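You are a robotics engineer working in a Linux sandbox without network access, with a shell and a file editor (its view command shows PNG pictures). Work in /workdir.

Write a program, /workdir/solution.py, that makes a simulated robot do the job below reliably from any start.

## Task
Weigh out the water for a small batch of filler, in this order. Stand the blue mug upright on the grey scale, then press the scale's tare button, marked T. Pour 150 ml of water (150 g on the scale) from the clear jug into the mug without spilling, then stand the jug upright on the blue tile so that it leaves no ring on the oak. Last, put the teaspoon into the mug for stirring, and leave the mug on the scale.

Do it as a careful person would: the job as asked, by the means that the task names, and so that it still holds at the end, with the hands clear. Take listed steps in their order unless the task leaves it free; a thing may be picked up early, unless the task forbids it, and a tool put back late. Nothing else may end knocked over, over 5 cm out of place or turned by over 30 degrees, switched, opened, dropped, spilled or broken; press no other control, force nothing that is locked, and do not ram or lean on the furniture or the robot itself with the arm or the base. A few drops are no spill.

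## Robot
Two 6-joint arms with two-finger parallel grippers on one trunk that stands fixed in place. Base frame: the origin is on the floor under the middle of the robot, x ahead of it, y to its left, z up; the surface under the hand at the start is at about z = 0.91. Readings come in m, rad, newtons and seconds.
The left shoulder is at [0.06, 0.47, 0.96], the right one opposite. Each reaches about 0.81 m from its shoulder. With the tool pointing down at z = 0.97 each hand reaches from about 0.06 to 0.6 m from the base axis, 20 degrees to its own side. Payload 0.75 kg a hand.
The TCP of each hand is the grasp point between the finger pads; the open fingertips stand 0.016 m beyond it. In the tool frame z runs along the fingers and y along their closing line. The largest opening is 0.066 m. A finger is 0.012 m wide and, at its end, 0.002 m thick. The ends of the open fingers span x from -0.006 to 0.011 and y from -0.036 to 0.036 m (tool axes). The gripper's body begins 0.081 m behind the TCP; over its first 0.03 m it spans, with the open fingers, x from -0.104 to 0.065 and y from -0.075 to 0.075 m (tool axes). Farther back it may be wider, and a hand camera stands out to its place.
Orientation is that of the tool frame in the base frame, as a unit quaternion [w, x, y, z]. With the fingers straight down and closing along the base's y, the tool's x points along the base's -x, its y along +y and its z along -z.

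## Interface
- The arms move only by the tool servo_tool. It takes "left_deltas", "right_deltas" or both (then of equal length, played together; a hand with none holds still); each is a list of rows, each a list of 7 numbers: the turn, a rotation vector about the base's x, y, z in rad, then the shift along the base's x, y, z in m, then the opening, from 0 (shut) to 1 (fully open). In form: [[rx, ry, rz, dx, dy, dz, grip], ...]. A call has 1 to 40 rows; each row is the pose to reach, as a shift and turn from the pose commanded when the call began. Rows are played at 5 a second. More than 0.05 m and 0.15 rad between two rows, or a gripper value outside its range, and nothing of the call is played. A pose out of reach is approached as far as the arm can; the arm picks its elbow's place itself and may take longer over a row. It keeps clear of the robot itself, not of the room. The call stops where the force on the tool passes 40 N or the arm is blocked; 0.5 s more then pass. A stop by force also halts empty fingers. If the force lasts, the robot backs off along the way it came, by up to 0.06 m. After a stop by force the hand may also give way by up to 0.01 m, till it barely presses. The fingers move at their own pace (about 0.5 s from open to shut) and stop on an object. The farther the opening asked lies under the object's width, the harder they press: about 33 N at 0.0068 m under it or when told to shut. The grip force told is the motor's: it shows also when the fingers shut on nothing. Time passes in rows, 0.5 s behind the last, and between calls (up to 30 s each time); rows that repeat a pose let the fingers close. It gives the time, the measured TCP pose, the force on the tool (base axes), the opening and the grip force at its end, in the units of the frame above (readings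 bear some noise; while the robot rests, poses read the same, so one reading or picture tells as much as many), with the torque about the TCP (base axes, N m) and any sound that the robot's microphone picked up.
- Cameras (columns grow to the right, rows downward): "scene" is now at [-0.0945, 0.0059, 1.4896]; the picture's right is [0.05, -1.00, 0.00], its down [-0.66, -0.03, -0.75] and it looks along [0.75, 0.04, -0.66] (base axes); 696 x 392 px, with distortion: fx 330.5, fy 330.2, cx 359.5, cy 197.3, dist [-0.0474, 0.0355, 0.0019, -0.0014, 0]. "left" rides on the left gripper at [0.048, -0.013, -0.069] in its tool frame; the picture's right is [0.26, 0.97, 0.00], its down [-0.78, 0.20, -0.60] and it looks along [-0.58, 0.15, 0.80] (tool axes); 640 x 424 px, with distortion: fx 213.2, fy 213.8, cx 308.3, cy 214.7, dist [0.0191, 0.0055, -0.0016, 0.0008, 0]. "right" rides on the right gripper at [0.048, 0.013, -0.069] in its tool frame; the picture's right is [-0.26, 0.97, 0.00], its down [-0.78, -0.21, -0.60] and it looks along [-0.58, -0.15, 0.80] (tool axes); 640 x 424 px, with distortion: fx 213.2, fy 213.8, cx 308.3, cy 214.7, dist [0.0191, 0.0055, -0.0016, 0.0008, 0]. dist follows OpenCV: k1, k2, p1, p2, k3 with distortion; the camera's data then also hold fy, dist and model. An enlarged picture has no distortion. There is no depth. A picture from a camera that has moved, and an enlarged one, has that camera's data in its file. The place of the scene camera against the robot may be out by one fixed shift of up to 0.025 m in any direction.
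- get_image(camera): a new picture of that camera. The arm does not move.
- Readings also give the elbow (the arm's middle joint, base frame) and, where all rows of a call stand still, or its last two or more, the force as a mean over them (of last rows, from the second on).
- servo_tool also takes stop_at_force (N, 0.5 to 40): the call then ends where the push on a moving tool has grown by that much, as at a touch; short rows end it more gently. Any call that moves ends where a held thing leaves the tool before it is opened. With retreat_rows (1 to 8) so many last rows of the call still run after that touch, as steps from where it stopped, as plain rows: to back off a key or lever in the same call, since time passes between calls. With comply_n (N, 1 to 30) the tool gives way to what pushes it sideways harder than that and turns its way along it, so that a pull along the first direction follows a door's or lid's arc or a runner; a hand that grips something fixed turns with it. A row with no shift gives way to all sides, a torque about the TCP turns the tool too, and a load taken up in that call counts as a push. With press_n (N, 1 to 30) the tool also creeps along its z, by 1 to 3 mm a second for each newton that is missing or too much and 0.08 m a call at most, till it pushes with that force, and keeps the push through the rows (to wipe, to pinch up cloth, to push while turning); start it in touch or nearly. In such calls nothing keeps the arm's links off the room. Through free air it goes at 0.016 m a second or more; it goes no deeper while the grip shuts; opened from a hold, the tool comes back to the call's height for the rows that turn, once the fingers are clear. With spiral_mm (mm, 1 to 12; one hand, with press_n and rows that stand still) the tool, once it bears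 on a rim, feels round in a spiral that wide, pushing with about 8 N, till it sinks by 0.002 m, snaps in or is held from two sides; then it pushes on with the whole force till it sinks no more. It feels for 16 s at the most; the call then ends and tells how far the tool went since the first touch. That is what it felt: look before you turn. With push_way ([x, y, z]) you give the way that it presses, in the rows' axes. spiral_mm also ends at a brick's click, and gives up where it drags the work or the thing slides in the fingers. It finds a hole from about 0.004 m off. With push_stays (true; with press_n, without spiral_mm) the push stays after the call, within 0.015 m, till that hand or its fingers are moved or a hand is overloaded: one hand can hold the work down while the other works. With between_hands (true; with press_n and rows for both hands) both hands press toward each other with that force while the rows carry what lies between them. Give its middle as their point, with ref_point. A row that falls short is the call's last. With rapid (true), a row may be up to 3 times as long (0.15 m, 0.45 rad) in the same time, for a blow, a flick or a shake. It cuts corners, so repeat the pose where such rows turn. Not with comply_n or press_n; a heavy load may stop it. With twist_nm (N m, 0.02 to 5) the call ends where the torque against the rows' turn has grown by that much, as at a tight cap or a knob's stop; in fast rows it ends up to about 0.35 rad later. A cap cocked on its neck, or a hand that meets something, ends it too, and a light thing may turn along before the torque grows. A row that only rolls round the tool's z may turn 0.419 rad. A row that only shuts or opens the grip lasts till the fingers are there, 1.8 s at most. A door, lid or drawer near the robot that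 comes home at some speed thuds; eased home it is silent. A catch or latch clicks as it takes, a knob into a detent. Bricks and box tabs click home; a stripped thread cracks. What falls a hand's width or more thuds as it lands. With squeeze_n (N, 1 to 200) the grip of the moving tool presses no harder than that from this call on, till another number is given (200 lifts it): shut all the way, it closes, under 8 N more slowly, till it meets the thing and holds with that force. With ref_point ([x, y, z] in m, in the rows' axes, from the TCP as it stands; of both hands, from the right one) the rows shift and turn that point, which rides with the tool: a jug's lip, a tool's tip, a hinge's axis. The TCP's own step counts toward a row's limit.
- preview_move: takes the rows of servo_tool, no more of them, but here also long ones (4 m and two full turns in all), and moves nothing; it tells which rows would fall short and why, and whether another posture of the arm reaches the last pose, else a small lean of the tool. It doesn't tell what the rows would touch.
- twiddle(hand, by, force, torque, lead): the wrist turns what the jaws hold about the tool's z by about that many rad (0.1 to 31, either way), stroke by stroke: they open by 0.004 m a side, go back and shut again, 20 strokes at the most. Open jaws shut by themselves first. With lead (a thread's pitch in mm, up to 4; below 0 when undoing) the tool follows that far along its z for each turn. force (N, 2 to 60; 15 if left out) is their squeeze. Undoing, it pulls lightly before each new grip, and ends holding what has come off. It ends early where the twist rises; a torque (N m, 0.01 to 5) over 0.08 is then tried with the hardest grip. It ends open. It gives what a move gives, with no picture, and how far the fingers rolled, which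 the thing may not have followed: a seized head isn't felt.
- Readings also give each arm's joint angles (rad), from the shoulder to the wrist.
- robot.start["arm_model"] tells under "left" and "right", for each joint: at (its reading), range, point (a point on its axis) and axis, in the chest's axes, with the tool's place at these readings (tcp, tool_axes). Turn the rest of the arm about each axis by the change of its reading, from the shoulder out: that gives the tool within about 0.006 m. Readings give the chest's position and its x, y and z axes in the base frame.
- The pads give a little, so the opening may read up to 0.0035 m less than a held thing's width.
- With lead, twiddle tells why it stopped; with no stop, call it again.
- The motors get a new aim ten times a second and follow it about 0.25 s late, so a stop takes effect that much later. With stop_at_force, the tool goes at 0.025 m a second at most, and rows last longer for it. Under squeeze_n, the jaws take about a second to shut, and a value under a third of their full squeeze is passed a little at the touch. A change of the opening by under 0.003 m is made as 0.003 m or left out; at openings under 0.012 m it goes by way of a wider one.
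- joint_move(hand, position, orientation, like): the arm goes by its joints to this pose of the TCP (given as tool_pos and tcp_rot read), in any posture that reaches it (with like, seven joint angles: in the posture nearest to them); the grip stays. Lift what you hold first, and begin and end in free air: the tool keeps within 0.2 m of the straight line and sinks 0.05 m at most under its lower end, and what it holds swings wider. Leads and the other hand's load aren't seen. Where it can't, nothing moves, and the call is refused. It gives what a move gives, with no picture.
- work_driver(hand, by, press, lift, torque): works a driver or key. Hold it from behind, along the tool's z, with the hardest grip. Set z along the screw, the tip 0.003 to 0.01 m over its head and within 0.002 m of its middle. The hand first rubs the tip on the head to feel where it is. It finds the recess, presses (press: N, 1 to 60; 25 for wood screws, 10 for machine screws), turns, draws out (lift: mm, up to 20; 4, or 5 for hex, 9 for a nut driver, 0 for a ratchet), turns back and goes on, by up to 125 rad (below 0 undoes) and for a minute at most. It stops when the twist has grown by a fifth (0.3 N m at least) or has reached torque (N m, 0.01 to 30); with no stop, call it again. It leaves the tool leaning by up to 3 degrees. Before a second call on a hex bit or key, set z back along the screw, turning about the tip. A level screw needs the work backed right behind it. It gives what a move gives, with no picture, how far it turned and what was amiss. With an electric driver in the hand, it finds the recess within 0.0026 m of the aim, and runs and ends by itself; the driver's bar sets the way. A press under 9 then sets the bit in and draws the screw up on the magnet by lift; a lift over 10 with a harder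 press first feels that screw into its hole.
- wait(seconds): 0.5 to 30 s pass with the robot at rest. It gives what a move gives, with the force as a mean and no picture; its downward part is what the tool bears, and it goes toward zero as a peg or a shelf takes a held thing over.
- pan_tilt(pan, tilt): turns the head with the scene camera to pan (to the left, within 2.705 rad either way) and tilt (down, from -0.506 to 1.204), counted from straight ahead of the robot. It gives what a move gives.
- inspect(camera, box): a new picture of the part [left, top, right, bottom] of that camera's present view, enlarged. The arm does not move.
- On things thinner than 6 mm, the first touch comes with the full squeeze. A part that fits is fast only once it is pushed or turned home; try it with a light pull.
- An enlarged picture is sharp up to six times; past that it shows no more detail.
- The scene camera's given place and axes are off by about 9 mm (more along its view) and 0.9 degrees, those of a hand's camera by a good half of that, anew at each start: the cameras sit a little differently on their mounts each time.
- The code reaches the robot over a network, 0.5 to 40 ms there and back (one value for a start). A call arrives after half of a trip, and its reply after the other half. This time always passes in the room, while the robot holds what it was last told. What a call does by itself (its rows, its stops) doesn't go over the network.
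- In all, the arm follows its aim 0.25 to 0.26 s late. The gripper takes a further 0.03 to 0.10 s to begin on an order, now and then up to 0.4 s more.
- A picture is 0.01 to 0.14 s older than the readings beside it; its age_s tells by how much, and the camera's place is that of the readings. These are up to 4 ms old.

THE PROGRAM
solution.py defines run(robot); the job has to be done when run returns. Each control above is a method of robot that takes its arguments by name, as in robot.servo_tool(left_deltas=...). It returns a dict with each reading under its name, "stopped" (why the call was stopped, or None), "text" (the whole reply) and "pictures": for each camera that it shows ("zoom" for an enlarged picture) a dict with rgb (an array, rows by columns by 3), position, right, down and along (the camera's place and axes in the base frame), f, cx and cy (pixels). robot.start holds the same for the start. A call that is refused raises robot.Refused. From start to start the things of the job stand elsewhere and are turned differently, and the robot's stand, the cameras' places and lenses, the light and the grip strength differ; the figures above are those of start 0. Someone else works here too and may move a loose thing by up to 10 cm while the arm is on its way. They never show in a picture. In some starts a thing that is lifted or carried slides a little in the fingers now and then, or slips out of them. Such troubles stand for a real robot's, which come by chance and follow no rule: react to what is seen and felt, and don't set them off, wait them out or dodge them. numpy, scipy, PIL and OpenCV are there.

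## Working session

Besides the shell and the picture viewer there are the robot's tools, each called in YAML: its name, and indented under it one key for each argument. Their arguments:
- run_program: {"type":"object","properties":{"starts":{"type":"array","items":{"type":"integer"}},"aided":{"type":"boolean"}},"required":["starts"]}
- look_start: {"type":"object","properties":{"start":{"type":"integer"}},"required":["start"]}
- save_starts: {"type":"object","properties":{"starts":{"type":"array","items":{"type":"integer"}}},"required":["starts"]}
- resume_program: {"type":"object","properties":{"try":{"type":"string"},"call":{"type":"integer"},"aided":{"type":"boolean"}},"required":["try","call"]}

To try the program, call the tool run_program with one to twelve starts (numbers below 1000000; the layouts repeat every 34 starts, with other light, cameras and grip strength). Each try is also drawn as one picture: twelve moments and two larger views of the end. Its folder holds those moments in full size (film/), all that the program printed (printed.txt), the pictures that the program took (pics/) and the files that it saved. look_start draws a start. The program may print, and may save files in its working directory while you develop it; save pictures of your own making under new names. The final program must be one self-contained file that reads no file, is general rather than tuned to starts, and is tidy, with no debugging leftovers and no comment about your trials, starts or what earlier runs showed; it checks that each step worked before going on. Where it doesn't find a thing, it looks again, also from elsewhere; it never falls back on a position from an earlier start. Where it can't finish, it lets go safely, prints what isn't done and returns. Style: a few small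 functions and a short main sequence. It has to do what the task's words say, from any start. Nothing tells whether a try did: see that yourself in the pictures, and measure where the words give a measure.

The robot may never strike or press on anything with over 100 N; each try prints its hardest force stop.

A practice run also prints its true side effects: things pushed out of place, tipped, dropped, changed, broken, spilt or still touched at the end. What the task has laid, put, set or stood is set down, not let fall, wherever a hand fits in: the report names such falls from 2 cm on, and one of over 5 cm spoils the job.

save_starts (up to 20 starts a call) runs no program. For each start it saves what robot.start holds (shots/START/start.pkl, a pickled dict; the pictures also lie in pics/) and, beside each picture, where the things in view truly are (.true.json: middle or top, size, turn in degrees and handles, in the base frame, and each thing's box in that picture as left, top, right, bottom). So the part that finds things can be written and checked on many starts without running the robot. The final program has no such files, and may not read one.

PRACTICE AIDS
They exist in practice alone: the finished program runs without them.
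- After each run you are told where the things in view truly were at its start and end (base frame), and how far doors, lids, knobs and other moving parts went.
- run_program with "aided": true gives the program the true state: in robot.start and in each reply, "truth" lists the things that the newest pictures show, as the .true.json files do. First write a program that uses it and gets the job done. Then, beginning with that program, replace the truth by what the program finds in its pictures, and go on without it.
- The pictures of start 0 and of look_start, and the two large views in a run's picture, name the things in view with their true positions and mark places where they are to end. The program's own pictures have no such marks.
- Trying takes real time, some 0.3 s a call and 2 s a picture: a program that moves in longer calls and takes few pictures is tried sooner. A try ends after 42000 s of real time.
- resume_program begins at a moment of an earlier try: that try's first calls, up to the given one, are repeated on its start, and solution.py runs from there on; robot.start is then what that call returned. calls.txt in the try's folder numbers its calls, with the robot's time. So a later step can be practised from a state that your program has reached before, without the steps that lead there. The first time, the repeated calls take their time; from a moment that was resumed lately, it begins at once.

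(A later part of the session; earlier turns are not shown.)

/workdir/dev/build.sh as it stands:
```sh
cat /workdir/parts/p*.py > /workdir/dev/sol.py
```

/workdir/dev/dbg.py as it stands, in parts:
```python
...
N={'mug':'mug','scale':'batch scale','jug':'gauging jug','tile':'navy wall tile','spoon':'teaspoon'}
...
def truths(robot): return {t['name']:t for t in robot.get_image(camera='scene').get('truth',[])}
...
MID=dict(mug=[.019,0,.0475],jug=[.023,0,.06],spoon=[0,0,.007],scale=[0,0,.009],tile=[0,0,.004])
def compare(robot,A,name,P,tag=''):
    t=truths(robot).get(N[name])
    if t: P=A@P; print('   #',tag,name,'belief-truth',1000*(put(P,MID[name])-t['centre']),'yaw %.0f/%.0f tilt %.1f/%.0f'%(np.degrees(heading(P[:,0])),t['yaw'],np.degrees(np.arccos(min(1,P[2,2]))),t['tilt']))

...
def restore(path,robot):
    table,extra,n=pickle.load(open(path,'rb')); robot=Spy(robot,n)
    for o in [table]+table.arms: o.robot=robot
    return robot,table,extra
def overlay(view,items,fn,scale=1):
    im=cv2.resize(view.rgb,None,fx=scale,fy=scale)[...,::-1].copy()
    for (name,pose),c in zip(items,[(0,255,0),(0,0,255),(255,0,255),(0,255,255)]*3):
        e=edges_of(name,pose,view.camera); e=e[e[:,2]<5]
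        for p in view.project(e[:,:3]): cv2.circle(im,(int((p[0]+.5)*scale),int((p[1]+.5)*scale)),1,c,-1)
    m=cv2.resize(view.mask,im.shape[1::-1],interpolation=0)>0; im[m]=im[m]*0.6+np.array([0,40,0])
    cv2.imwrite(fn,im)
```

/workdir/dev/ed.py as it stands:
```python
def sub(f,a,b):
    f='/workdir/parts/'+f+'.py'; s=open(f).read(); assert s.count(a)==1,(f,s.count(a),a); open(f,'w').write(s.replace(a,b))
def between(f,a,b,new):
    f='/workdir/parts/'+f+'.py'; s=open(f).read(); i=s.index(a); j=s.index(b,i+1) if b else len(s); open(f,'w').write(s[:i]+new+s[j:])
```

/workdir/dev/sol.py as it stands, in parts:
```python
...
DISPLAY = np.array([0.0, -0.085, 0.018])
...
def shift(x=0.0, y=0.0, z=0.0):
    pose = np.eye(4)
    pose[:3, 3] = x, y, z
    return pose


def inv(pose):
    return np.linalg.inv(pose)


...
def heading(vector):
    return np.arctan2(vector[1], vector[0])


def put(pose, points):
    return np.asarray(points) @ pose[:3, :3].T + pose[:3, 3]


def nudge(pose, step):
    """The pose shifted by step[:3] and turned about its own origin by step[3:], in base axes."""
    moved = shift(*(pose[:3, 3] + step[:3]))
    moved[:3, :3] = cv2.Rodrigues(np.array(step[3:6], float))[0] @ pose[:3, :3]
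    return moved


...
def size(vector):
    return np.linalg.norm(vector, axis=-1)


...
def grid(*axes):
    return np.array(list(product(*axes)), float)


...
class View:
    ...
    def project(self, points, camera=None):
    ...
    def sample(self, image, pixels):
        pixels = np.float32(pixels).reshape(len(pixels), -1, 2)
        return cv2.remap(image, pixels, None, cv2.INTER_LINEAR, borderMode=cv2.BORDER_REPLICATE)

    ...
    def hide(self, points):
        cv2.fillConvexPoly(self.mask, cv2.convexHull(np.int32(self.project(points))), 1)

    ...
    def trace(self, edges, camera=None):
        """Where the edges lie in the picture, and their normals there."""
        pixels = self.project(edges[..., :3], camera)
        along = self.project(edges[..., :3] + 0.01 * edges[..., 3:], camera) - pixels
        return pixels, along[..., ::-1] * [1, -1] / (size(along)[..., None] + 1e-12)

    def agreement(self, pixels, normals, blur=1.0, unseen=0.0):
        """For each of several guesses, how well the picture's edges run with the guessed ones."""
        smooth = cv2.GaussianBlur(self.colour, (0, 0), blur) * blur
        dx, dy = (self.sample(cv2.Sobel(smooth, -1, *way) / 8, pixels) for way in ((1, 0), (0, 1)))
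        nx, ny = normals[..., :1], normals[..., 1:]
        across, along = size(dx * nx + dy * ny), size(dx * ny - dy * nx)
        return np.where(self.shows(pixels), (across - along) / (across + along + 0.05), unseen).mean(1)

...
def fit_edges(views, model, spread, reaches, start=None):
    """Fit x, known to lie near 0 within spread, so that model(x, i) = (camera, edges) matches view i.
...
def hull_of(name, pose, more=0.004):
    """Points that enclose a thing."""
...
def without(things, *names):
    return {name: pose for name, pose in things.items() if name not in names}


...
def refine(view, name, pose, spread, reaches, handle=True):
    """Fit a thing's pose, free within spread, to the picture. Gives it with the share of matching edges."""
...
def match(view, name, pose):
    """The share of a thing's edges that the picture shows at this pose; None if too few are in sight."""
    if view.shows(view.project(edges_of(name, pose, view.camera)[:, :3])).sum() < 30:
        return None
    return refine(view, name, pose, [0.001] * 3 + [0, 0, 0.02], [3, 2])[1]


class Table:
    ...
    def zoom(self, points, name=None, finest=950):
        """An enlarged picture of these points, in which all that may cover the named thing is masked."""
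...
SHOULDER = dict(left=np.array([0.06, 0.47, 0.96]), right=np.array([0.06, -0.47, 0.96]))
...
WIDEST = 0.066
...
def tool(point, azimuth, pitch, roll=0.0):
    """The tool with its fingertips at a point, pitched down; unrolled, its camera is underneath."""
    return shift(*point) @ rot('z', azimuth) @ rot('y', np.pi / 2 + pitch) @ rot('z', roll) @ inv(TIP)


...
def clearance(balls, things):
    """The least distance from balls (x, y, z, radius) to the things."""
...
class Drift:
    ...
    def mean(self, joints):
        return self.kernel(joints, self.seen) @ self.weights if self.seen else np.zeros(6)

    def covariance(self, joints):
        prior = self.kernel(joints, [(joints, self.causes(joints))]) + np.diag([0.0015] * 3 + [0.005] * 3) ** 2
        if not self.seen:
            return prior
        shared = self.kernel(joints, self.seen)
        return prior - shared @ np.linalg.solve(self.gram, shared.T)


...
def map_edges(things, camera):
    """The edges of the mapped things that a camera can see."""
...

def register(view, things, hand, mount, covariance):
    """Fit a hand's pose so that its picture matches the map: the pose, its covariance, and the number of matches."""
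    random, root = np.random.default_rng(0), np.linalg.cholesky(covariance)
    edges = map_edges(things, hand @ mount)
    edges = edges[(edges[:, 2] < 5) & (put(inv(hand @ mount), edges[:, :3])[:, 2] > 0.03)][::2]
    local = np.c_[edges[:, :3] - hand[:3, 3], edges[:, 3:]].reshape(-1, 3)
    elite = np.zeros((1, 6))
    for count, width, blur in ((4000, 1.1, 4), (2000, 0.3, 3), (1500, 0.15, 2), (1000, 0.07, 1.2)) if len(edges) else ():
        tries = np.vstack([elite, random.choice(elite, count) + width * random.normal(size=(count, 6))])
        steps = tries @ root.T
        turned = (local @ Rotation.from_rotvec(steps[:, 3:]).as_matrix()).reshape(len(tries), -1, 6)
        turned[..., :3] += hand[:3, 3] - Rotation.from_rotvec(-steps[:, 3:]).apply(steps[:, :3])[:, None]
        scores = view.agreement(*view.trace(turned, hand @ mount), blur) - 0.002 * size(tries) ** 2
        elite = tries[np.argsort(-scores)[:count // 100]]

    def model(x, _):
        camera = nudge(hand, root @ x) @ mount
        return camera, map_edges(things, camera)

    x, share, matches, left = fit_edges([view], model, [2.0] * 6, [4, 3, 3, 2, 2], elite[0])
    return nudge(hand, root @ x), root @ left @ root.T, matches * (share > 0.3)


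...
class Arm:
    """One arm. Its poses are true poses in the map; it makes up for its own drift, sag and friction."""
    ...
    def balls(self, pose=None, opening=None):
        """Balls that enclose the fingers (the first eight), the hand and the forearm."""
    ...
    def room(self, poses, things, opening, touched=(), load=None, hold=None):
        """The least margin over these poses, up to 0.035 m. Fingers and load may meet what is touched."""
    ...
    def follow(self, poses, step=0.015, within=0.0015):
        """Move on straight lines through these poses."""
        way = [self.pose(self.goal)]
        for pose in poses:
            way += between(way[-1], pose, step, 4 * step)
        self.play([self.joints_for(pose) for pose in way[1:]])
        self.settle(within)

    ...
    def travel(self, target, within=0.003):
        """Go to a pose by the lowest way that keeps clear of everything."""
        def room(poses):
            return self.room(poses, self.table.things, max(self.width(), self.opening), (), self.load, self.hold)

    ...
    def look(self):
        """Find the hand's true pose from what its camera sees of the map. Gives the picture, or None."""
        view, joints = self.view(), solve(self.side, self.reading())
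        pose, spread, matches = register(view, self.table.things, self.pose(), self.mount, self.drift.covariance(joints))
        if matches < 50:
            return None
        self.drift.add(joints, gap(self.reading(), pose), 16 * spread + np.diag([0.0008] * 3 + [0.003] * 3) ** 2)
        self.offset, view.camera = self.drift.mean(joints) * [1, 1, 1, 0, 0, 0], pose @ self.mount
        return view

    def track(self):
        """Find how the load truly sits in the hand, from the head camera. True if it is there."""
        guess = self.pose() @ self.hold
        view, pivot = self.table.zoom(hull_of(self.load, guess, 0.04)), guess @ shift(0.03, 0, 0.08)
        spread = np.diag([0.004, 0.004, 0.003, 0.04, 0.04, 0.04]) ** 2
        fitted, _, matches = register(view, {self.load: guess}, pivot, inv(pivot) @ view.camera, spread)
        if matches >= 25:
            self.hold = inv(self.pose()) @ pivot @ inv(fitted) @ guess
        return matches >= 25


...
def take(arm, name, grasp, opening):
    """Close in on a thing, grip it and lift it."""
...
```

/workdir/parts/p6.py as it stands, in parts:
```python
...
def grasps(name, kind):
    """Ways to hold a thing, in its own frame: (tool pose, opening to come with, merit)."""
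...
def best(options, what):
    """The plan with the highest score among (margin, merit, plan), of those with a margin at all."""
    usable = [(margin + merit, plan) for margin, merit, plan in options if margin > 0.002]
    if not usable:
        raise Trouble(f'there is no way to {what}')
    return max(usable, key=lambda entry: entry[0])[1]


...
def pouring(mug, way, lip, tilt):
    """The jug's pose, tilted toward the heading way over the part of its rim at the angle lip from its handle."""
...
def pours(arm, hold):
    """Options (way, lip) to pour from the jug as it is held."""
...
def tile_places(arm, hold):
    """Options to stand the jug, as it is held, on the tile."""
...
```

View /workdir/dev/m1.png

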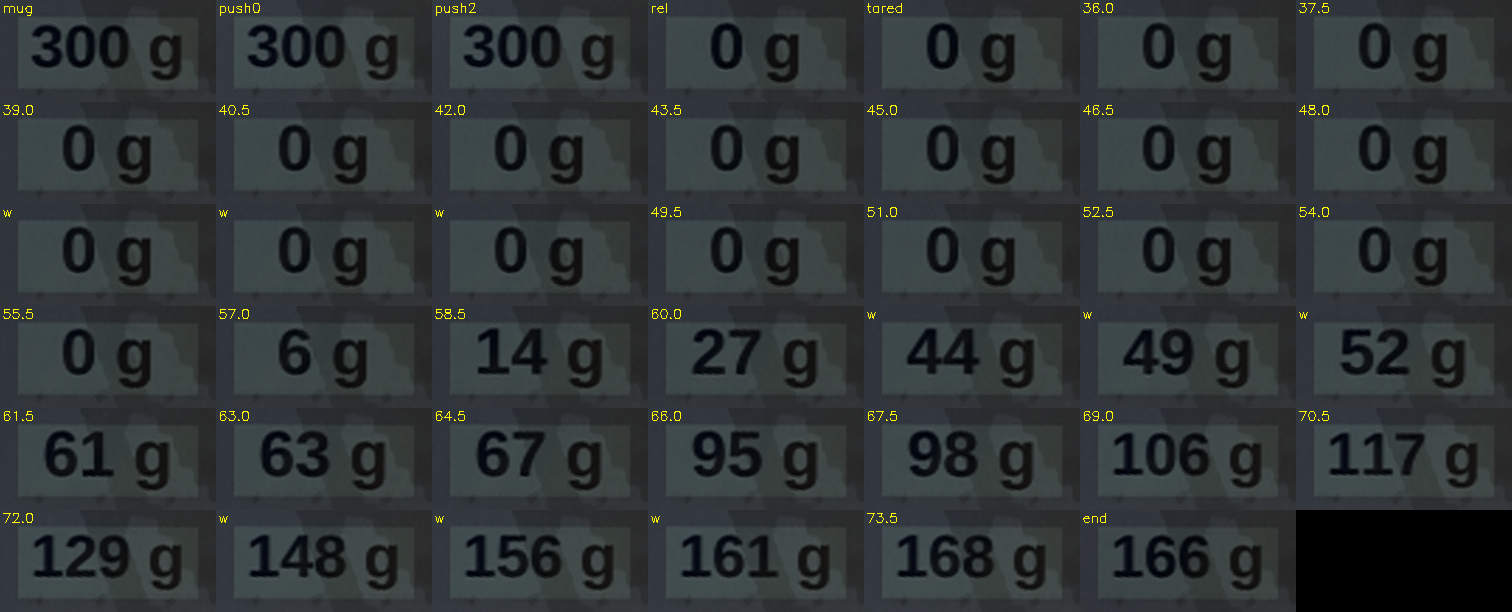

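View /workdir/runs/015_start10/film.png

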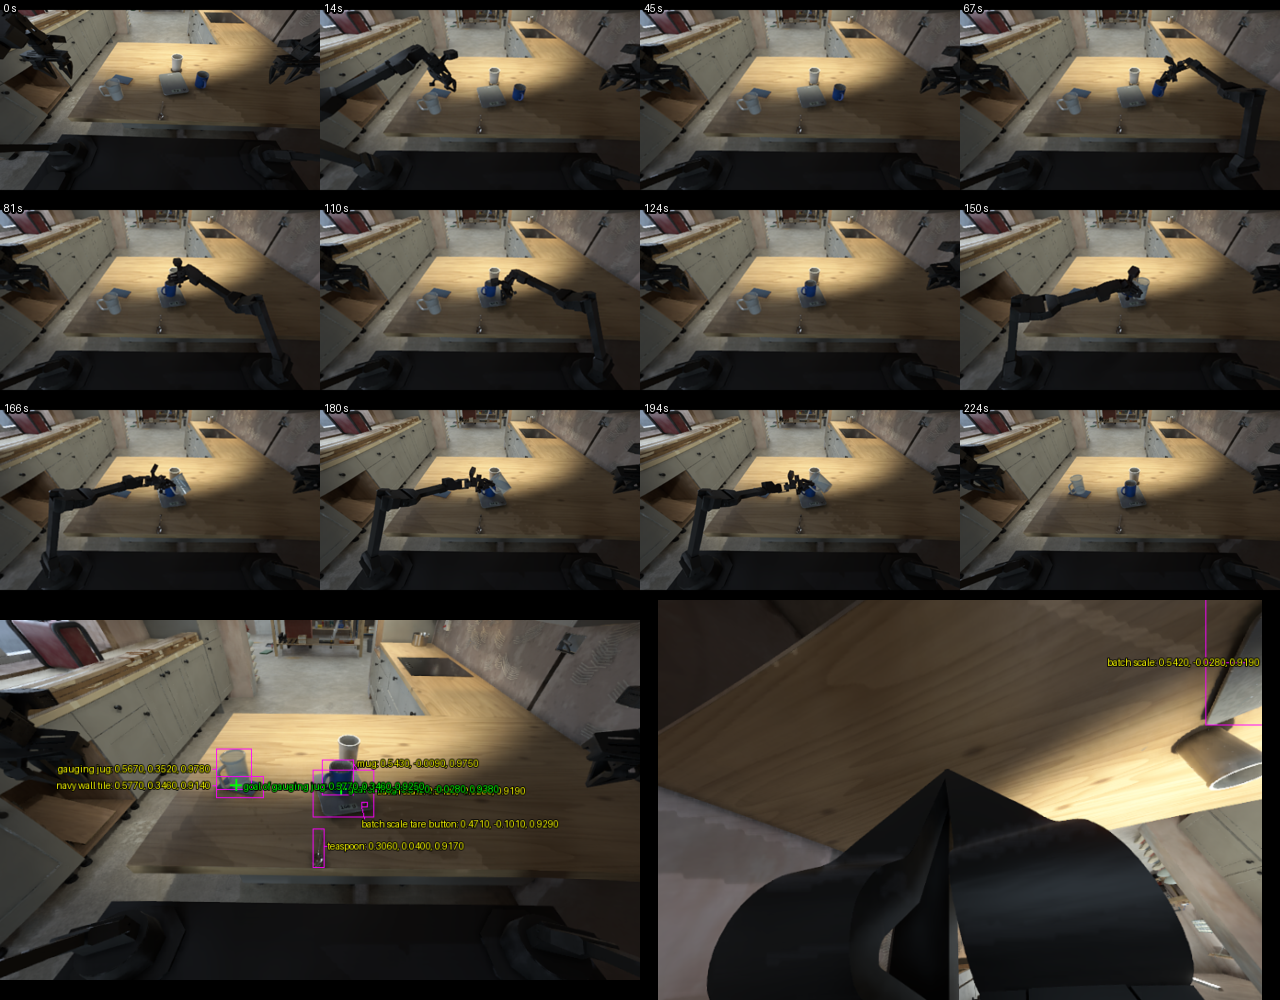

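```bash
cd /workdir/dev; cat fake.py t11.py; ls ../runs/007_start0 ../runs/008_start12 | head -20
```

```text
import numpy as np, cv2, pickle, glob
RUNS=sorted(glob.glob('/workdir/runs/00[78]_start*'),key=lambda r:int(r.split('start')[1]))
class Fake:
    Refused=RuntimeError
    def __init__(s,run):
        s.D=D=pickle.load(open(run+'/data.pkl','rb')); s.start=D['start']; s.name=run.split('start')[1]; p=s.p=D['scene']
        s.truth={t['name']:t for t in D['end']}
        s.k=4; s.F=p['f']*s.k; s.C=np.array([p['cx'],p['cy']])*s.k; W,H=696*s.k,392*s.k
        K=np.array([[p['f'],0,p['cx']],[0,p['fy'],p['cy']],[0,0,1]]); N=np.array([[s.F,0,s.C[0]],[0,s.F,s.C[1]],[0,0,1]])
        s.big=cv2.remap(p['rgb'],*cv2.initUndistortRectifyMap(K,p['dist'],None,N,(W,H),cv2.CV_32FC1),cv2.INTER_CUBIC)
        for z in D['tiles']:
            a=s.F/z['f']; A=np.array([[a,0,s.C[0]-a*z['cx']],[0,a,s.C[1]-a*z['cy']]])
            m=cv2.warpAffine(np.full(z['rgb'].shape[:2],255,np.uint8),A,(W,H))==255
            s.big[m]=cv2.warpAffine(z['rgb'],A,(W,H),flags=cv2.INTER_CUBIC,borderMode=cv2.BORDER_REPLICATE)[m]
        s.count=0
    def pan_tilt(s,**k): return s.start
    def get_image(s,camera): return dict(pictures={'scene':s.p})
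    def inspect(s,camera,box):
        s.count+=1
        l,t,r,b=box; k=min(696/(r-l),390/(b-t)); f=s.p['f']*k; c=np.array([347.5,194.5])-(np.array([l+r,t+b])/2-[s.p['cx'],s.p['cy']])*k
        a=f/s.F; src=s.big if a>0.7 else cv2.GaussianBlur(s.big,(0,0),0.4/a)
        im=cv2.warpAffine(src,np.array([[a,0,c[0]-a*s.C[0]],[0,a,c[1]-a*s.C[1]]]),(696,390),flags=cv2.INTER_CUBIC)
        z={q:s.p[q] for q in('position','right','down','along')}; z.update(f=f,cx=c[0],cy=c[1],rgb=im)
        return dict(pictures={'zoom':z})
import sys; sys.path.insert(0,'/workdir/dev')
from fake import *
from sol import *
from vis import truepose, rectify
import time, pickle
N={'mug':'mug','scale':'batch scale','jug':'gauging jug','tile':'navy wall tile','spoon':'teaspoon'}
def align(things,truth):
    A=np.array([things[n][:2,3] for n in('mug','scale','jug','tile')]); B=np.array([truth[n][:2,3] for n in('mug','scale','jug','tile')])
    a,b=A-A.mean(0),B-B.mean(0); th=np.arctan2((a[:,0]*b[:,1]-a[:,1]*b[:,0]).sum(),(a*b).sum())
    return shift(*B.mean(0))@rot('z',th)@shift(*-A.mean(0))
def one(run):
    F=Fake(run); t=Table(F); t.face(); t0=time.time(); s=''; sh={}
    v=t.zoom(grid(*zip(*WORKTOP),[TABLE,TABLE+0.1]))
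    for name in('scale','mug','jug','tile','cup','spoon'):
        ok=t.search(name,v); sh[name]=' '.join('%.2f'%e[1] for e in t.tried)
        if not ok: print(F.name,'NOT FOUND',name,sh[name]); *_,t.things[name],t.views[name]=max(t.tried,key=lambda e:e[0])
        if name in('scale','tile'): v.camera=t.level()@v.camera
    tr={n:truepose(F.truth[N[n]]) for n in N}; A=align(t.things,tr)
    for n in t.things:
        s+=' %s[%s]'%(n[:2],sh[n])
        if n in N:
            g=gap(tr[n],A@t.things[n]); y=np.degrees(g[5]); y=(y+90)%180-90 if n=='tile' else y; s+='(%.0f %.0f %.0f)'%(1000*g[0],1000*g[1],y)
    print(F.name,s,'%.1f'%(time.time()-t0),flush=True)
    return dict(name=F.name,things=t.things,views=t.views,truth={n:inv(A)@tr[n] for n in tr},corr=t.correction,A=A)
if __name__=='__main__':
    from multiprocessing import Pool
    out=Pool(2).map(one,RUNS,1); pickle.dump([o for o in out if o],open('/workdir/dev/maps.pkl','wb'))
../runs/007_start0:
calls.txt
data.pkl
film
film.png
pics
printed.txt
solution.py

../runs/008_start12:
calls.txt
data.pkl
film
film.png
pics
printed.txt
solution.py
```

```bash
cd /workdir/dev; cat > t22.py <<'EOF'
from dbg import *
M=pickle.load(open('maps.pkl','rb'))
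R={'mug':[],'jug':[]}
for m in M:
    for n in R:
        v=m['views'][n]; P=m['things'][n]
        Q,sh=refine(v,n,P,[.03,.03,.03,0.04,0.04,.1],[3,2,2,2])
        ray=P[:3,3]-v.camera[:3,3]; ray/=size(ray)
        R[n].append(1000*(put(Q,[0,0,.06])-put(P,[0,0,.06]))@ray)
for n in R: print(n,np.array(R[n]),np.mean(R[n]))
ims=[]
for m in M[:9]:
    overlay(m['views']['jug'],[('jug',m['things']['jug'])],'/tmp/o.png',2); im=cv2.imread('/tmp/o.png'); c=(m['views']['jug'].project(put(m['things']['jug'],[0,0,.06]))*2).astype(int)
    im=cv2.copyMakeBorder(im,200,200,200,200,0); ims.append(im[c[1]+30:c[1]+370,c[0]:c[0]+400])
cv2.imwrite('m1.png',np.vstack([np.hstack(ims[i:i+3]) for i in(0,3,6)]))
EOF
python3 t22.py
```

```text
mug [-3.3 -1.2  0.1 -1.  -0.4  0.9 -1.6  1.3 -6.7 -3.3 -1.3  0.9  1.5  0.5 -2.   3.2 -3.7 -2.3 -1.7 -0.7] -1.0430056736735416
jug [ -0.5  -7.4   1.2   1.8  -3.6  -0.2 -10.1  -7.4   1.1  -4.6  -0.4   3.8  -1.2   2.6  -3.1  -1.    2.3  -2.   -0.5  -0.1] -1.4660193747343295
```

View /workdir/dev/m1.png

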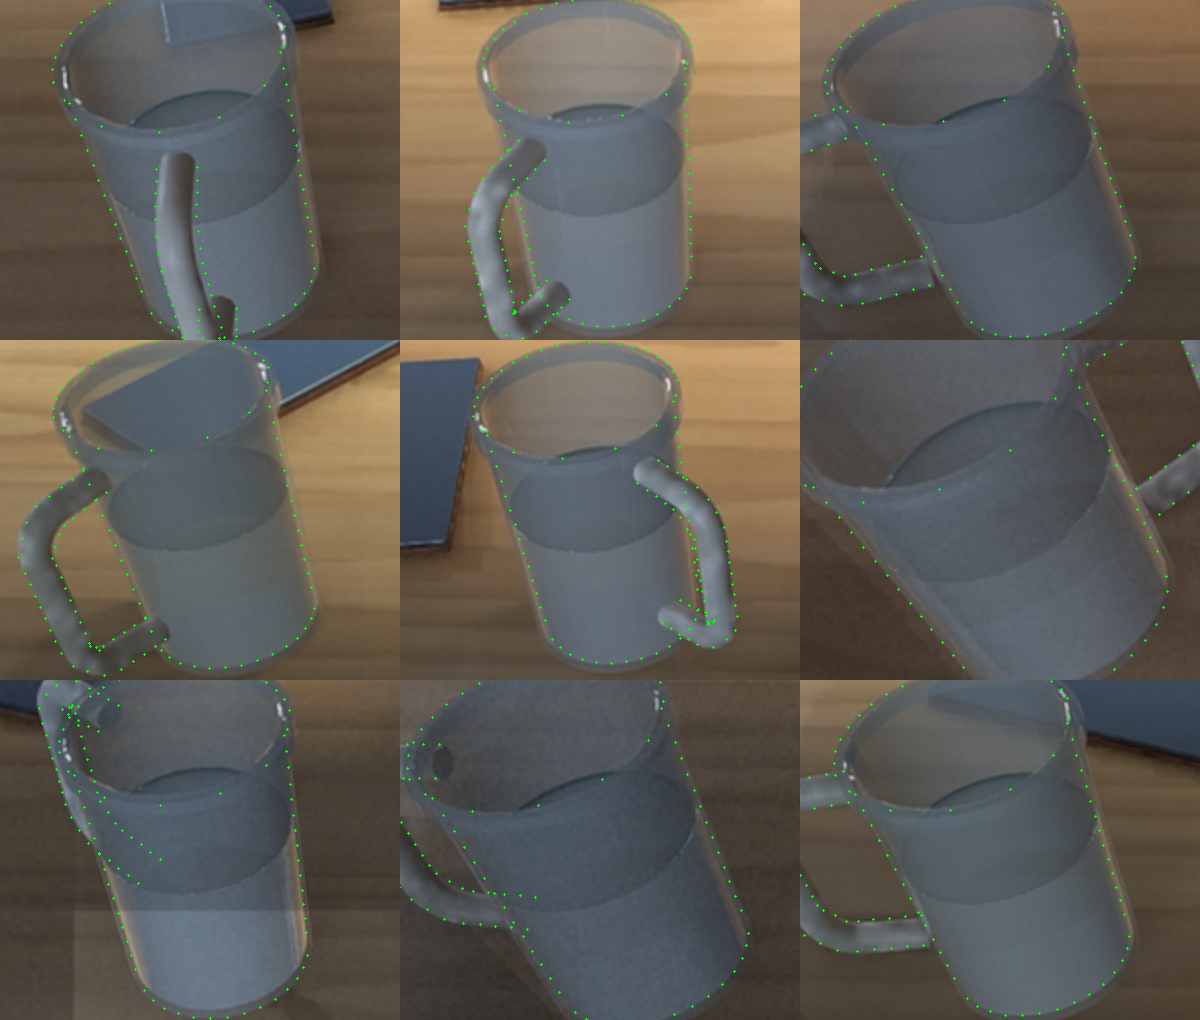

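```bash
cd /workdir; python3 - <<'EOF'
import sys; sys.path.insert(0,'dev')
from ed import *
between('p4','def register(view','','''def register(views, things, pivot, covariance):
    """Move the things as one, turning about the pivot, until they match the pictures.

    Gives that motion, its covariance, and the number of edge points that match.
    """
    random, root, elite = np.random.default_rng(0), np.linalg.cholesky(covariance), np.zeros((1, 6))
    for count, width, blur in ((4000, 1.1, 4), (2000, 0.3, 3), (1500, 0.15, 2), (1000, 0.07, 1.2)):
        tries = np.vstack([elite, random.choice(elite, count) + width * random.normal(size=(count, 6))])
        steps, scores = tries @ root.T, -0.002 * size(tries) ** 2
        for view in views:
            edges = map_edges(things, view.camera)
            edges = edges[(edges[:, 2] < 5) & (put(inv(view.camera), edges[:, :3])[:, 2] > 0.03)][::2]
            if len(edges):
                local = np.c_[edges[:, :3] - pivot, edges[:, 3:]].reshape(-1, 3)
                edges = (local @ Rotation.from_rotvec(-steps[:, 3:]).as_matrix()).reshape(len(tries), -1, 6)
                edges[..., :3] += pivot + steps[:, None, :3]
                scores += view.agreement(*view.trace(edges), blur)
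        elite = tries[np.argsort(-scores)[:count // 100]]

    def motion(x):
        return nudge(shift(*pivot), root @ x) @ shift(*-pivot)

    def model(x, i):
        camera = inv(motion(x)) @ views[i].camera
        return camera, map_edges(things, camera)

    x, share, matches, left = fit_edges(views, model, [2.0] * 6, [4, 3, 3, 2, 2], elite[0])
    return motion(x), root @ left @ root.T, matches * (share > 0.3)
''')
sub('p5','''        pose, spread, matches = register(view, self.table.things, self.pose(), self.mount, self.drift.covariance(joints))
        if matches < 50:
            return None
''','''        motion, spread, matches = register([view], self.table.things, self.pose()[:3, 3], self.drift.covariance(joints))
        if matches < 50:
            return None
        pose = inv(motion) @ self.pose()
''')
between('p5','    def track(self):','','''    def track(self, *views):
        """Find how the load truly sits in the hand, from the head camera and further views. True if it is there."""
        guess = self.pose() @ self.hold
        views = [self.table.zoom(hull_of(self.load, guess, 0.04)), *views]
        spread = np.diag([0.004, 0.004, 0.004, 0.04, 0.04, 0.04]) ** 2
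        motion, _, matches = register(views, {self.load: guess}, put(guess, [0.03, 0, 0.08]), spread)
        if matches >= 25:
            self.hold = inv(self.pose()) @ motion @ guess
        return matches >= 25
''')
open('parts/p6.py','a').write('''

def apart(balls, others):
    return (size(balls[:, None, :3] - others[:, :3]) - balls[:, 3:] - others[:, 3]).min()


def lookouts(arm, busy):
    """Options to watch the scale's display with a free hand, clear of the balls that the other one sweeps."""
    things = arm.table.things
    middle, corners = (put(things['scale'], DISPLAY + spots) for spots in (0, grid((-0.026, 0.026), (-0.008, 0.008), [0])))
    outward = heading(middle - SHOULDER[arm.side])
    for swing, pitch, distance in grid(np.arange(-4, 5) * 0.3, (0.6, 0.8, 1.0, 1.2), (0.17, 0.22, 0.28)):
        pose = tool(middle, outward + swing, pitch) @ shift(z=-distance)
        lines = np.linspace(corners, (pose @ arm.mount)[:3, 3], 25).reshape(-1, 3)
        lines = np.c_[lines, np.zeros(len(lines))]
        sight = min(clearance(lines, without(things, 'scale')), apart(lines, busy), 0.025)
        margin = min(arm.room([pose], things, WIDEST), apart(arm.balls(pose, WIDEST), busy) - 0.02)
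        yield margin, 2 * sight - 0.003 * abs(swing) - 0.01 * abs(pitch - 0.8), pose


def swept(arm, poses):
    """Balls round an arm and the jug in its hand, over these poses of the tool."""
    jug = [np.c_[put(pose @ arm.hold, grid([0], [0], (0.02, 0.06, 0.1))), np.full(3, 0.047)] for pose in poses]
    return np.vstack(jug + [arm.balls(pose, 0.01) for pose in poses])
''')
EOF
sh dev/build.sh; grep CHECK runs/015_start10/log.txt; grep -A12 -B3 -m1 ' wait' runs/015_start10/log.txt | cut -c1-120
cat > solution.py <<'EOF'
import sys; sys.path.insert(0,'/workdir/dev')
from dbg import *
def run(robot):
    robot,table,A=restore('/workdir/runs/015_start10/ck_tared.pkl',robot); L,R=table.arms; T=table.things; D=[]
    def rec(tag,wit=False):
        g=L.pose()@L.hold; compare(robot,A,'jug',g,tag); t=truths(robot).get(N['jug'])
        D.append(dict(tag=tag,hand=L.pose(),hold=L.hold,head=table.zoom(hull_of('jug',g,0.04)),own=L.view(),wit=R.view() if wit else None,t=t,A=A,things=dict(T),cov=L.drift.covariance(L.goal)))
    grasp,opening,_=grasps('jug','handle')[2]; Arm.track=lambda s:True; compare(robot,A,'jug',T['jug'],'rest'); take(L,'jug',grasp,opening); rec('lifted')
    way,lip=best(pours(L,L.hold),'pour')
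    P=lambda t:pouring(T['mug'],way,lip,t)@inv(L.hold)
    R.opening=WIDEST; R.travel(best(lookouts(R,swept(L,[P(t) for t in(0,.4,.8,1.1,1.4)])),'watch'),0.02); print(R.look())
    L.travel(P(0)); rec('over',1)
    for t in(0.3,0.6,0.85): L.follow([P(t)]); rec('tilt%.2f'%t,1)
    L.follow([P(0.6),P(0.3),P(0)]); place=best(tile_places(L,L.hold),'tile'); L.travel(shift(z=0.03)@place@inv(L.hold)); rec('tile')
    pickle.dump(D,open('D.pkl','wb'))
EOF
```

```text
   CHECKPOINT lifted 51
   CHECKPOINT tared 92
   CHECKPOINT tilted 121
   CHECKPOINT poured 208
138 inspect scene
139 servo_tool t164.8 l n1 p[ 478.9  -39.1 1055.2] F[ 0.5 -1.2  2.7] w5.9
140 inspect scene
141 wait t166.3
142 inspect scene
143 wait t167.8
144 inspect scene
145 wait t169.4
146 inspect scene
147 get_image scene
148 inspect scene
149 get_image scene
150 servo_tool t170.5 l n2 p[ 484.7  -35.4 1056.4] F[-18.8  14.4  -2.8] w5.9
151 inspect scene
152 servo_tool t171.2 l n1 p[ 484.   -35.8 1056.9] F[ 1.3 -2.4  2.6] w5.9
153 inspect scene
```

resume_program:
  try: "015_start10"
  call: 92
  aided: true

```text
start 10: the program ran to its end; ended at 185 s after 66 calls; force stops 0; side effects: gauging jug is still touched; gauging jug does not stay where it was left; picture: runs/016_start10/film.png
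truly, at the start (base frame, m): mug middle [0.521, -0.221, 0.957], turned -173.0 degrees; batch scale middle [0.542, -0.028, 0.919], turned -77.0 degrees; batch scale tare button middle [0.471, -0.101, 0.929], slid to -0.0 (shut 0.0, open 0.002); gauging jug middle [0.4, 0.346, 0.97], turned 105.0 degrees; navy wall tile middle [0.577, 0.346, 0.914], turned 73.0 degrees; teaspoon middle [0.306, 0.04, 0.917], turned 175.0 degrees
truly, at the end (base frame, m): mug middle [0.543, -0.009, 0.975], turned 126.0 degrees; batch scale middle [0.542, -0.028, 0.919], turned -77.0 degrees; batch scale tare button middle [0.471, -0.101, 0.929], slid to -0.0 (shut 0.0, open 0.002); gauging jug middle [0.557, 0.36, 1.004], turned 147.0 degrees; navy wall tile middle [0.577, 0.346, 0.914], turned 73.0 degrees; teaspoon middle [0.306, 0.04, 0.917], turned 175.0 degrees; filler powder pot middle [0.73, -0.058, 0.965], turned 90.0 degrees
truly, parts that move: batch scale tare button slides from 0 (shut) to 2 (open) mm: -0 at the start, -0 to 2 on the way, -0 at the end
   # rest jug belief-truth [0.6 3.9 0. ] yaw 105/105 tilt 0.0/0
   confirm jug [0.58, 0.61] 2
   confirm jug [0.55, 0.48] 2
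   confirm jug [0.61, 0.55] 2
   width 0.0053
   track True
   # lifted jug belief-truth [-0.1  2.3 -0.6] yaw 105/106 tilt 0.2/0
<sol.View object at 0x7f1cc8d52450>
   # over jug belief-truth [-4.9 -1.3  0.4] yaw 136/137 tilt 0.1/0
   # tilt0.30 jug belief-truth [-5.7 -3.   1.5] yaw 136/138 tilt 17.2/16
   # tilt0.60 jug belief-truth [-5.9 -4.   4.2] yaw 137/139 tilt 34.5/32
   # tilt0.85 jug belief-truth [-4.6 -2.9  5. ] yaw 136/138 tilt 48.7/46
   # tile jug belief-truth [-1.6 -3.   3.1] yaw 143/147 tilt 0.8/4
```

```bash
cd /workdir/dev; cat > t23.py <<'EOF'
from dbg import *
D=pickle.load(open(sys.argv[1],'rb')); rows=[]
for d in D:
    g=d['hand']@d['hold']; ims=[]
    for k in('head','own','wit'):
        v=d[k]
        if v is None: ims.append(np.zeros((330,520,3),np.uint8)); continue
        overlay(v,[('jug',g),('mug',d['things']['mug']),('scale',d['things']['scale'])],'/tmp/o.png',520/v.rgb.shape[1]); im=cv2.imread('/tmp/o.png'); ims.append(cv2.copyMakeBorder(im,0,200,0,2,0)[:330,:520])
    rows.append(np.hstack(ims))
cv2.imwrite('m1.png',np.vstack([rows[i] for i in(0,1,4,5)]))
EOF
python3 t23.py ../runs/016_start10/D.pkl
```

```text
(no output)
```

View /workdir/dev/m1.png

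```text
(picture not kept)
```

```bash
cd /workdir/dev; cat > t24.py <<'EOF'
from dbg import *
import copy
def err(d,P):
    t=d['t']; P=d['A']@P
    return '%s y%+.0f t%+.1f'%((1000*(put(P,MID['jug'])-t['centre'])).round(),np.degrees(heading(P[:,0]))-t['yaw'],np.degrees(np.arccos(min(1,P[2,2])))-t['tilt'])
for d in pickle.load(open(sys.argv[1],'rb')):
    g=d['hand']@d['hold']; print(d['tag'],'kin',err(d,g)); piv=put(g,[.03,0,.08])
    S=np.diag([0.004]*3+[0.04]*3)**2
    ray=piv-d['head'].camera[:3,3]; ray/=size(ray); S2=S.copy(); S2[:3,:3]-=0.97*0.004**2*np.outer(ray,ray)
    def go(tag,views,g,S):
        M,_,n=register(views,{'jug':g},piv,S); print('    %-12s'%tag,err(d,M@g),n)
    go('head',[d['head']],g,S); go('head flat',[d['head']],g,S2); go('own',[d['own']],g,S); go('head+own',[d['head'],d['own']],g,S)
    if d['wit']: go('head+wit',[d['head'],d['wit']],g,S)
    v=copy.deepcopy(d['own']); v.hide(hull_of('jug',g,0.005))
    M,_,n=register([v],d['things'],d['hand'][:3,3],d['cov']); g2=inv(M)@g; print('    look        ',err(d,g2),n)
    v=copy.deepcopy(d['own']); v.camera=inv(M)@v.camera
    go('look,own',[v],g2,S); go('look,h+o',[d['head'],v],g2,S); go('look,h+o flat',[d['head'],v],g2,S2)
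EOF
python3 t24.py ../runs/016_start10/D.pkl
```

```text
lifted kin [-0.  2. -1.] y-1 t+0.2
    head         [-0.  3.  1.] y-2 t+1.4 61
    head flat    [0. 3. 1.] y-1 t+1.3 64
    own          [0. 6. 2.] y-3 t+3.4 36
    head+own     [ 3.  5. -2.] y-2 t+2.1 88
    look         [-5.  1. -0.] y-0 t+0.6 78
    look,own     [-5.  5.  2.] y-2 t+3.2 39
    look,h+o     [-2.  2.  2.] y-2 t+1.4 78
    look,h+o flat [-3.  1.  3.] y-3 t+1.7 67
over kin [-5. -1.  0.] y-1 t+0.1
    head         [-13.  -0.  10.] y+2 t+2.4 45
    head flat    [-4. -2.  4.] y-0 t+2.3 39
    own          [-6.  2.  2.] y-3 t+3.4 36
    head+own     [-6.  1.  6.] y-1 t+2.8 64
    head+wit     [-5. -3.  4.] y+5 t+1.7 82
    look         [-1. -5. -0.] y+0 t+0.3 88
    look,own     [-2. -1.  1.] y-0 t+3.0 41
    look,h+o     [-3. -1.  2.] y+0 t+3.5 70
    look,h+o flat [-2. -1.  1.] y+0 t+3.6 66
tilt0.30 kin [-6. -3.  2.] y-2 t+1.2
    head         [-10.  -0.   7.] y+3 t-0.0 54
    head flat    [-3. -1.  3.] y+3 t-0.1 59
    own          [-6.  2.  2.] y-2 t+0.8 45
    head+own     [-5. -0.  4.] y+2 t-0.1 75
    head+wit     [-2. -3.  3.] y+1 t-0.1 85
    look         [-2. -6.  1.] y-1 t+1.0 78
    look,own     [-2. -1.  1.] y-1 t+0.6 45
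    look,h+o     [-1. -2. -0.] y-0 t+1.5 75
    look,h+o flat [-1. -2. -0.] y-0 t+1.4 70
tilt0.60 kin [-6. -4.  4.] y-2 t+2.5
    head         [ 1. -2.  0.] y+3 t-0.5 67
    head flat    [-5. -1.  4.] y+3 t-0.5 60
    own          [-6.  3.  1.] y-6 t+0.1 39
    head+own     [-5. -0.  3.] y+1 t-1.5 75
    head+wit     [-5. -2.  5.] y+2 t-1.3 93
    look         [-2. -6.  5.] y-2 t+2.5 101
    look,own     [-2.  1.  1.] y-5 t+0.1 39
    look,h+o     [-0. -2.  1.] y+2 t-0.2 92
    look,h+o flat [-2. -0.  3.] y+0 t-0.9 64
tilt0.85 kin [-5. -3.  5.] y-2 t+2.7
    head         [ 4. -1. -1.] y+3 t-3.1 71
    head flat    [-2. -0.  3.] y+3 t-2.8 61
    own          [-8.  5. -0.] y-2 t-1.0 36
    head+own     [ 0. -0.  1.] y+2 t-2.9 77
    head+wit     [-3.  0.  5.] y+3 t-1.7 103
    look         [-1. -4.  5.] y-2 t+2.7 108
    look,own     [-4.  4. -1.] y-2 t-0.9 36
    look,h+o     [-0.  0.  2.] y+1 t-2.8 81
    look,h+o flat [-0.  0.  2.] y+1 t-2.8 80
tile kin [-2. -3.  4.] y-4 t-3.2
    head         [-4. -0.  5.] y+4 t+1.7 66
    head flat    [-3.  0.  4.] y+4 t+1.6 65
    own          [ 5.  1. -5.] y-5 t+2.1 36
    head+own     [1. 3. 1.] y-3 t-2.6 85
    look         [-0. -1.  1.] y-4 t-2.5 116
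    look,own     [  6.   2. -10.] y-2 t-0.5 31
    look,h+o     [ 3.  3. -0.] y-1 t-2.0 92
    look,h+o flat [2. 3. 1.] y+1 t-0.8 89
```

```bash
cd /workdir/dev; cat > t25.py <<'EOF'
from dbg import *
sh=pickle.load(open('/workdir/runs/015_start10/shots.pkl','rb'))
lab=[300]*3+[0]*19+[6,14,27,44,49,52,61,63,67,95,98,106,117,129,148,156,161,168,166]; assert len(lab)==len(sh)
K=4; c=0.0007/K
def ink(v,P):
    u,w=np.meshgrid((np.arange(100*K)-50*K+.5)*c,-(np.arange(44*K)-22*K+.5)*c)
    g=v.sample(v.rgb.astype(np.float32).mean(2),v.project(put(P,DISPLAY+np.stack([u,w,0*u],-1))))
    g=cv2.GaussianBlur(g,(0,0),1); top=cv2.morphologyEx(g,cv2.MORPH_CLOSE,np.ones((9*K+1,9*K+1))); k=1-g/top
    return k/np.percentile(k,98)
I=[ink(v,P) for _,v,P in sh]
for i in(0,3,22,34,35):
    m=I[i]>0.6; m[:4*K]=m[-5*K:]=0; xs=np.flatnonzero(m.sum(0)>2); ys=np.flatnonzero(m.sum(1)>2); print(lab[i],xs[[0,-1]]/K,ys[[0,-1]]/K, [ (a/K) for a in xs[np.r_[True,np.diff(xs)>1]]])
pickle.dump((I,lab),open('/tmp/ink.pkl','wb'))
cv2.imwrite('m1.png',np.vstack([np.hstack([np.clip(I[i]*255,0,255) for i in r]) for r in((0,3,22),(34,35,39))]))
EOF
python3 t25.py
```

```text
300 [13.8 84.2] [ 9.8 35.5] [np.float64(13.75), np.float64(30.25), np.float64(46.0), np.float64(70.25)]
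0 [28.8 70. ] [ 8.8 36.8] [np.float64(28.75), np.float64(54.75)]
6 [28.8 70. ] [ 8.5 36.5] [np.float64(28.75), np.float64(54.75)]
117 [14.8 84.2] [ 9.8 35.5] [np.float64(14.75), np.float64(31.0), np.float64(46.25), np.float64(70.25)]
129 [14.8 84.5] [ 9.8 35.5] [np.float64(14.75), np.float64(30.0), np.float64(46.25), np.float64(70.25)][ WARN:0@0.894] global loadsave.cpp:1063 imwrite_ Unsupported depth image for selected encoder is fallbacked to CV_8U.
```

View /workdir/dev/m1.png

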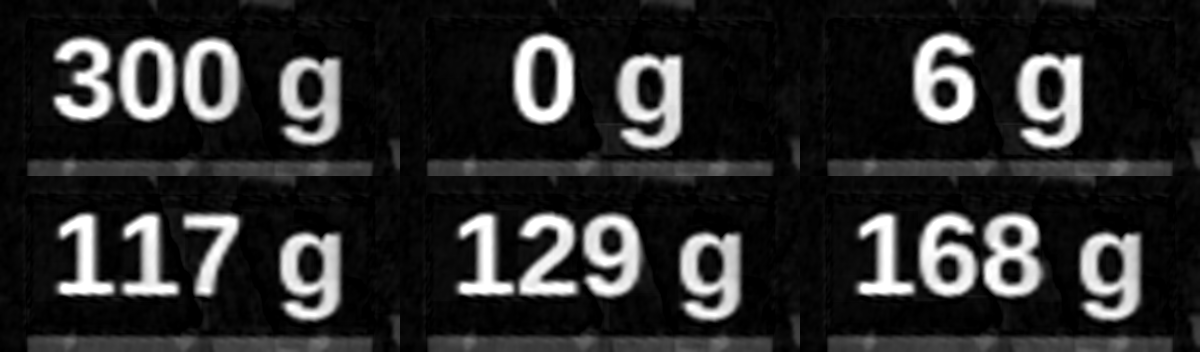

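```bash
cd /workdir/dev; cat > t26.py <<'EOF'
from dbg import *
sh=pickle.load(open('/workdir/runs/015_start10/shots.pkl','rb'))
lab=[300]*3+[0]*19+[6,14,27,44,49,52,61,63,67,95,98,106,117,129,148,156,161,168,166]
def ink(v,P,c,dx,dy):
    u,w=np.meshgrid((np.arange(96)-47.5+dx)*c,-(np.arange(40)-19.5+dy)*c)
    g=v.sample(cv2.GaussianBlur(v.rgb.astype(np.float32).mean(2),(0,0),.5),v.project(put(P,DISPLAY+np.stack([u,w,0*u],-1))))
    k=1-g/cv2.morphologyEx(g,cv2.MORPH_CLOSE,np.ones((9,9))); return k/np.percentile(k,98)
S={}
for (_,v,P),l in zip(sh,lab):
    s=str(l); n=len(s); k=ink(v,P,0.000695 if n==3 else 0.000757,-0.4,0.7); x=48-(16*n+26)//2
    for i,ch in enumerate(s): S.setdefault(ch,[]).append(k[7:33,x+16*i:x+16*i+16])
    S.setdefault('g',[]).append(k[7:33,x+16*n+9:x+16*n+25])
G=[np.mean(S[c],0) for c in '0123456789g']
cv2.imwrite('m1.png',cv2.resize(np.uint8(np.clip(np.vstack([np.hstack(G),np.hstack([np.std(S[c],0)*3 for c in '0123456789g']),np.hstack(G)>0.5])*255,0,255)),None,fx=6,fy=6,interpolation=0))
open('/tmp/font.txt','w').write('\n'.join("    '%s'"%np.packbits(g>0.5).tobytes().hex() for g in G))
EOF
python3 t26.py; cat /tmp/font.txt
```

```text
    '07e00ff81ffc1e3c3c1e3c1e3c1e3c1e7c1e3c1e3c1e3c1e3c1e3c1e3c1e3c1e1e3c1ffc0ff807f0000000000000000000000000'
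    '03e00fe01fe03fe039e001e001e001e001e001e001e001e001e001e001e001e003e03ffe3fff3ffe000000000000000000000000'
    '07f01ffc1ffc3e3e3c1e181e001e003e007c00fc01f803f007c00f801f003e003e007ffe7fff7ffe000000000000000000000000'
    '0ff01ff83ffc7c3e783e001e003e003c03f803f003f801fc003e001e781e781e7e3e3ffe1ffc0ff0000000000000000000000000'
    '007c00fc01fc01fc03fc03fc073c0f3c0e3c1c3c3c3c383c787c7fff7fff7fff003c003c003c0038000000000000000000000000'
    '1ffc3ffe3ffe3e003c003c003c003ff83ffc3ffe3e3e001f001f000f001f7c1e3e3e3ffe1ffc07f0000000000000000000000000'
    '03f00ff81ffc1f3e3e1c3c003c003ce07ff87ffc7e3e7c1e7c1e3c1f3c1e3c1e1e3e1ffe0ffc07f0000000000000000000000000'
    '3ffe7ffe3ffe001e001e003c0078007800f000f001e001e003c003c007c007800780078007800700000000000000000000000000'
    '07f01ffc3ffc3e3e3c1e3c1e3c1e3e3e0ffc0ff81ffc3e3e3c1e7c1f7c1f7c1f3c1e3ffe1ffc0ff8000000000000000000000000'
    '07f01ff81ffc3e3e3c1e7c1e7c1e7c1e3c1f3e3f3fff1fff0fde001e001e1c1e3e3c3ffc1ff80fe0000000000000000000000000'
    '000000000000000000001fce3ffe3e7e7c3e781e781e781e781e781e781e781e7c3e3ffe3ffe0f9e001e001e3c3e3ffc1ff80ff0'
```

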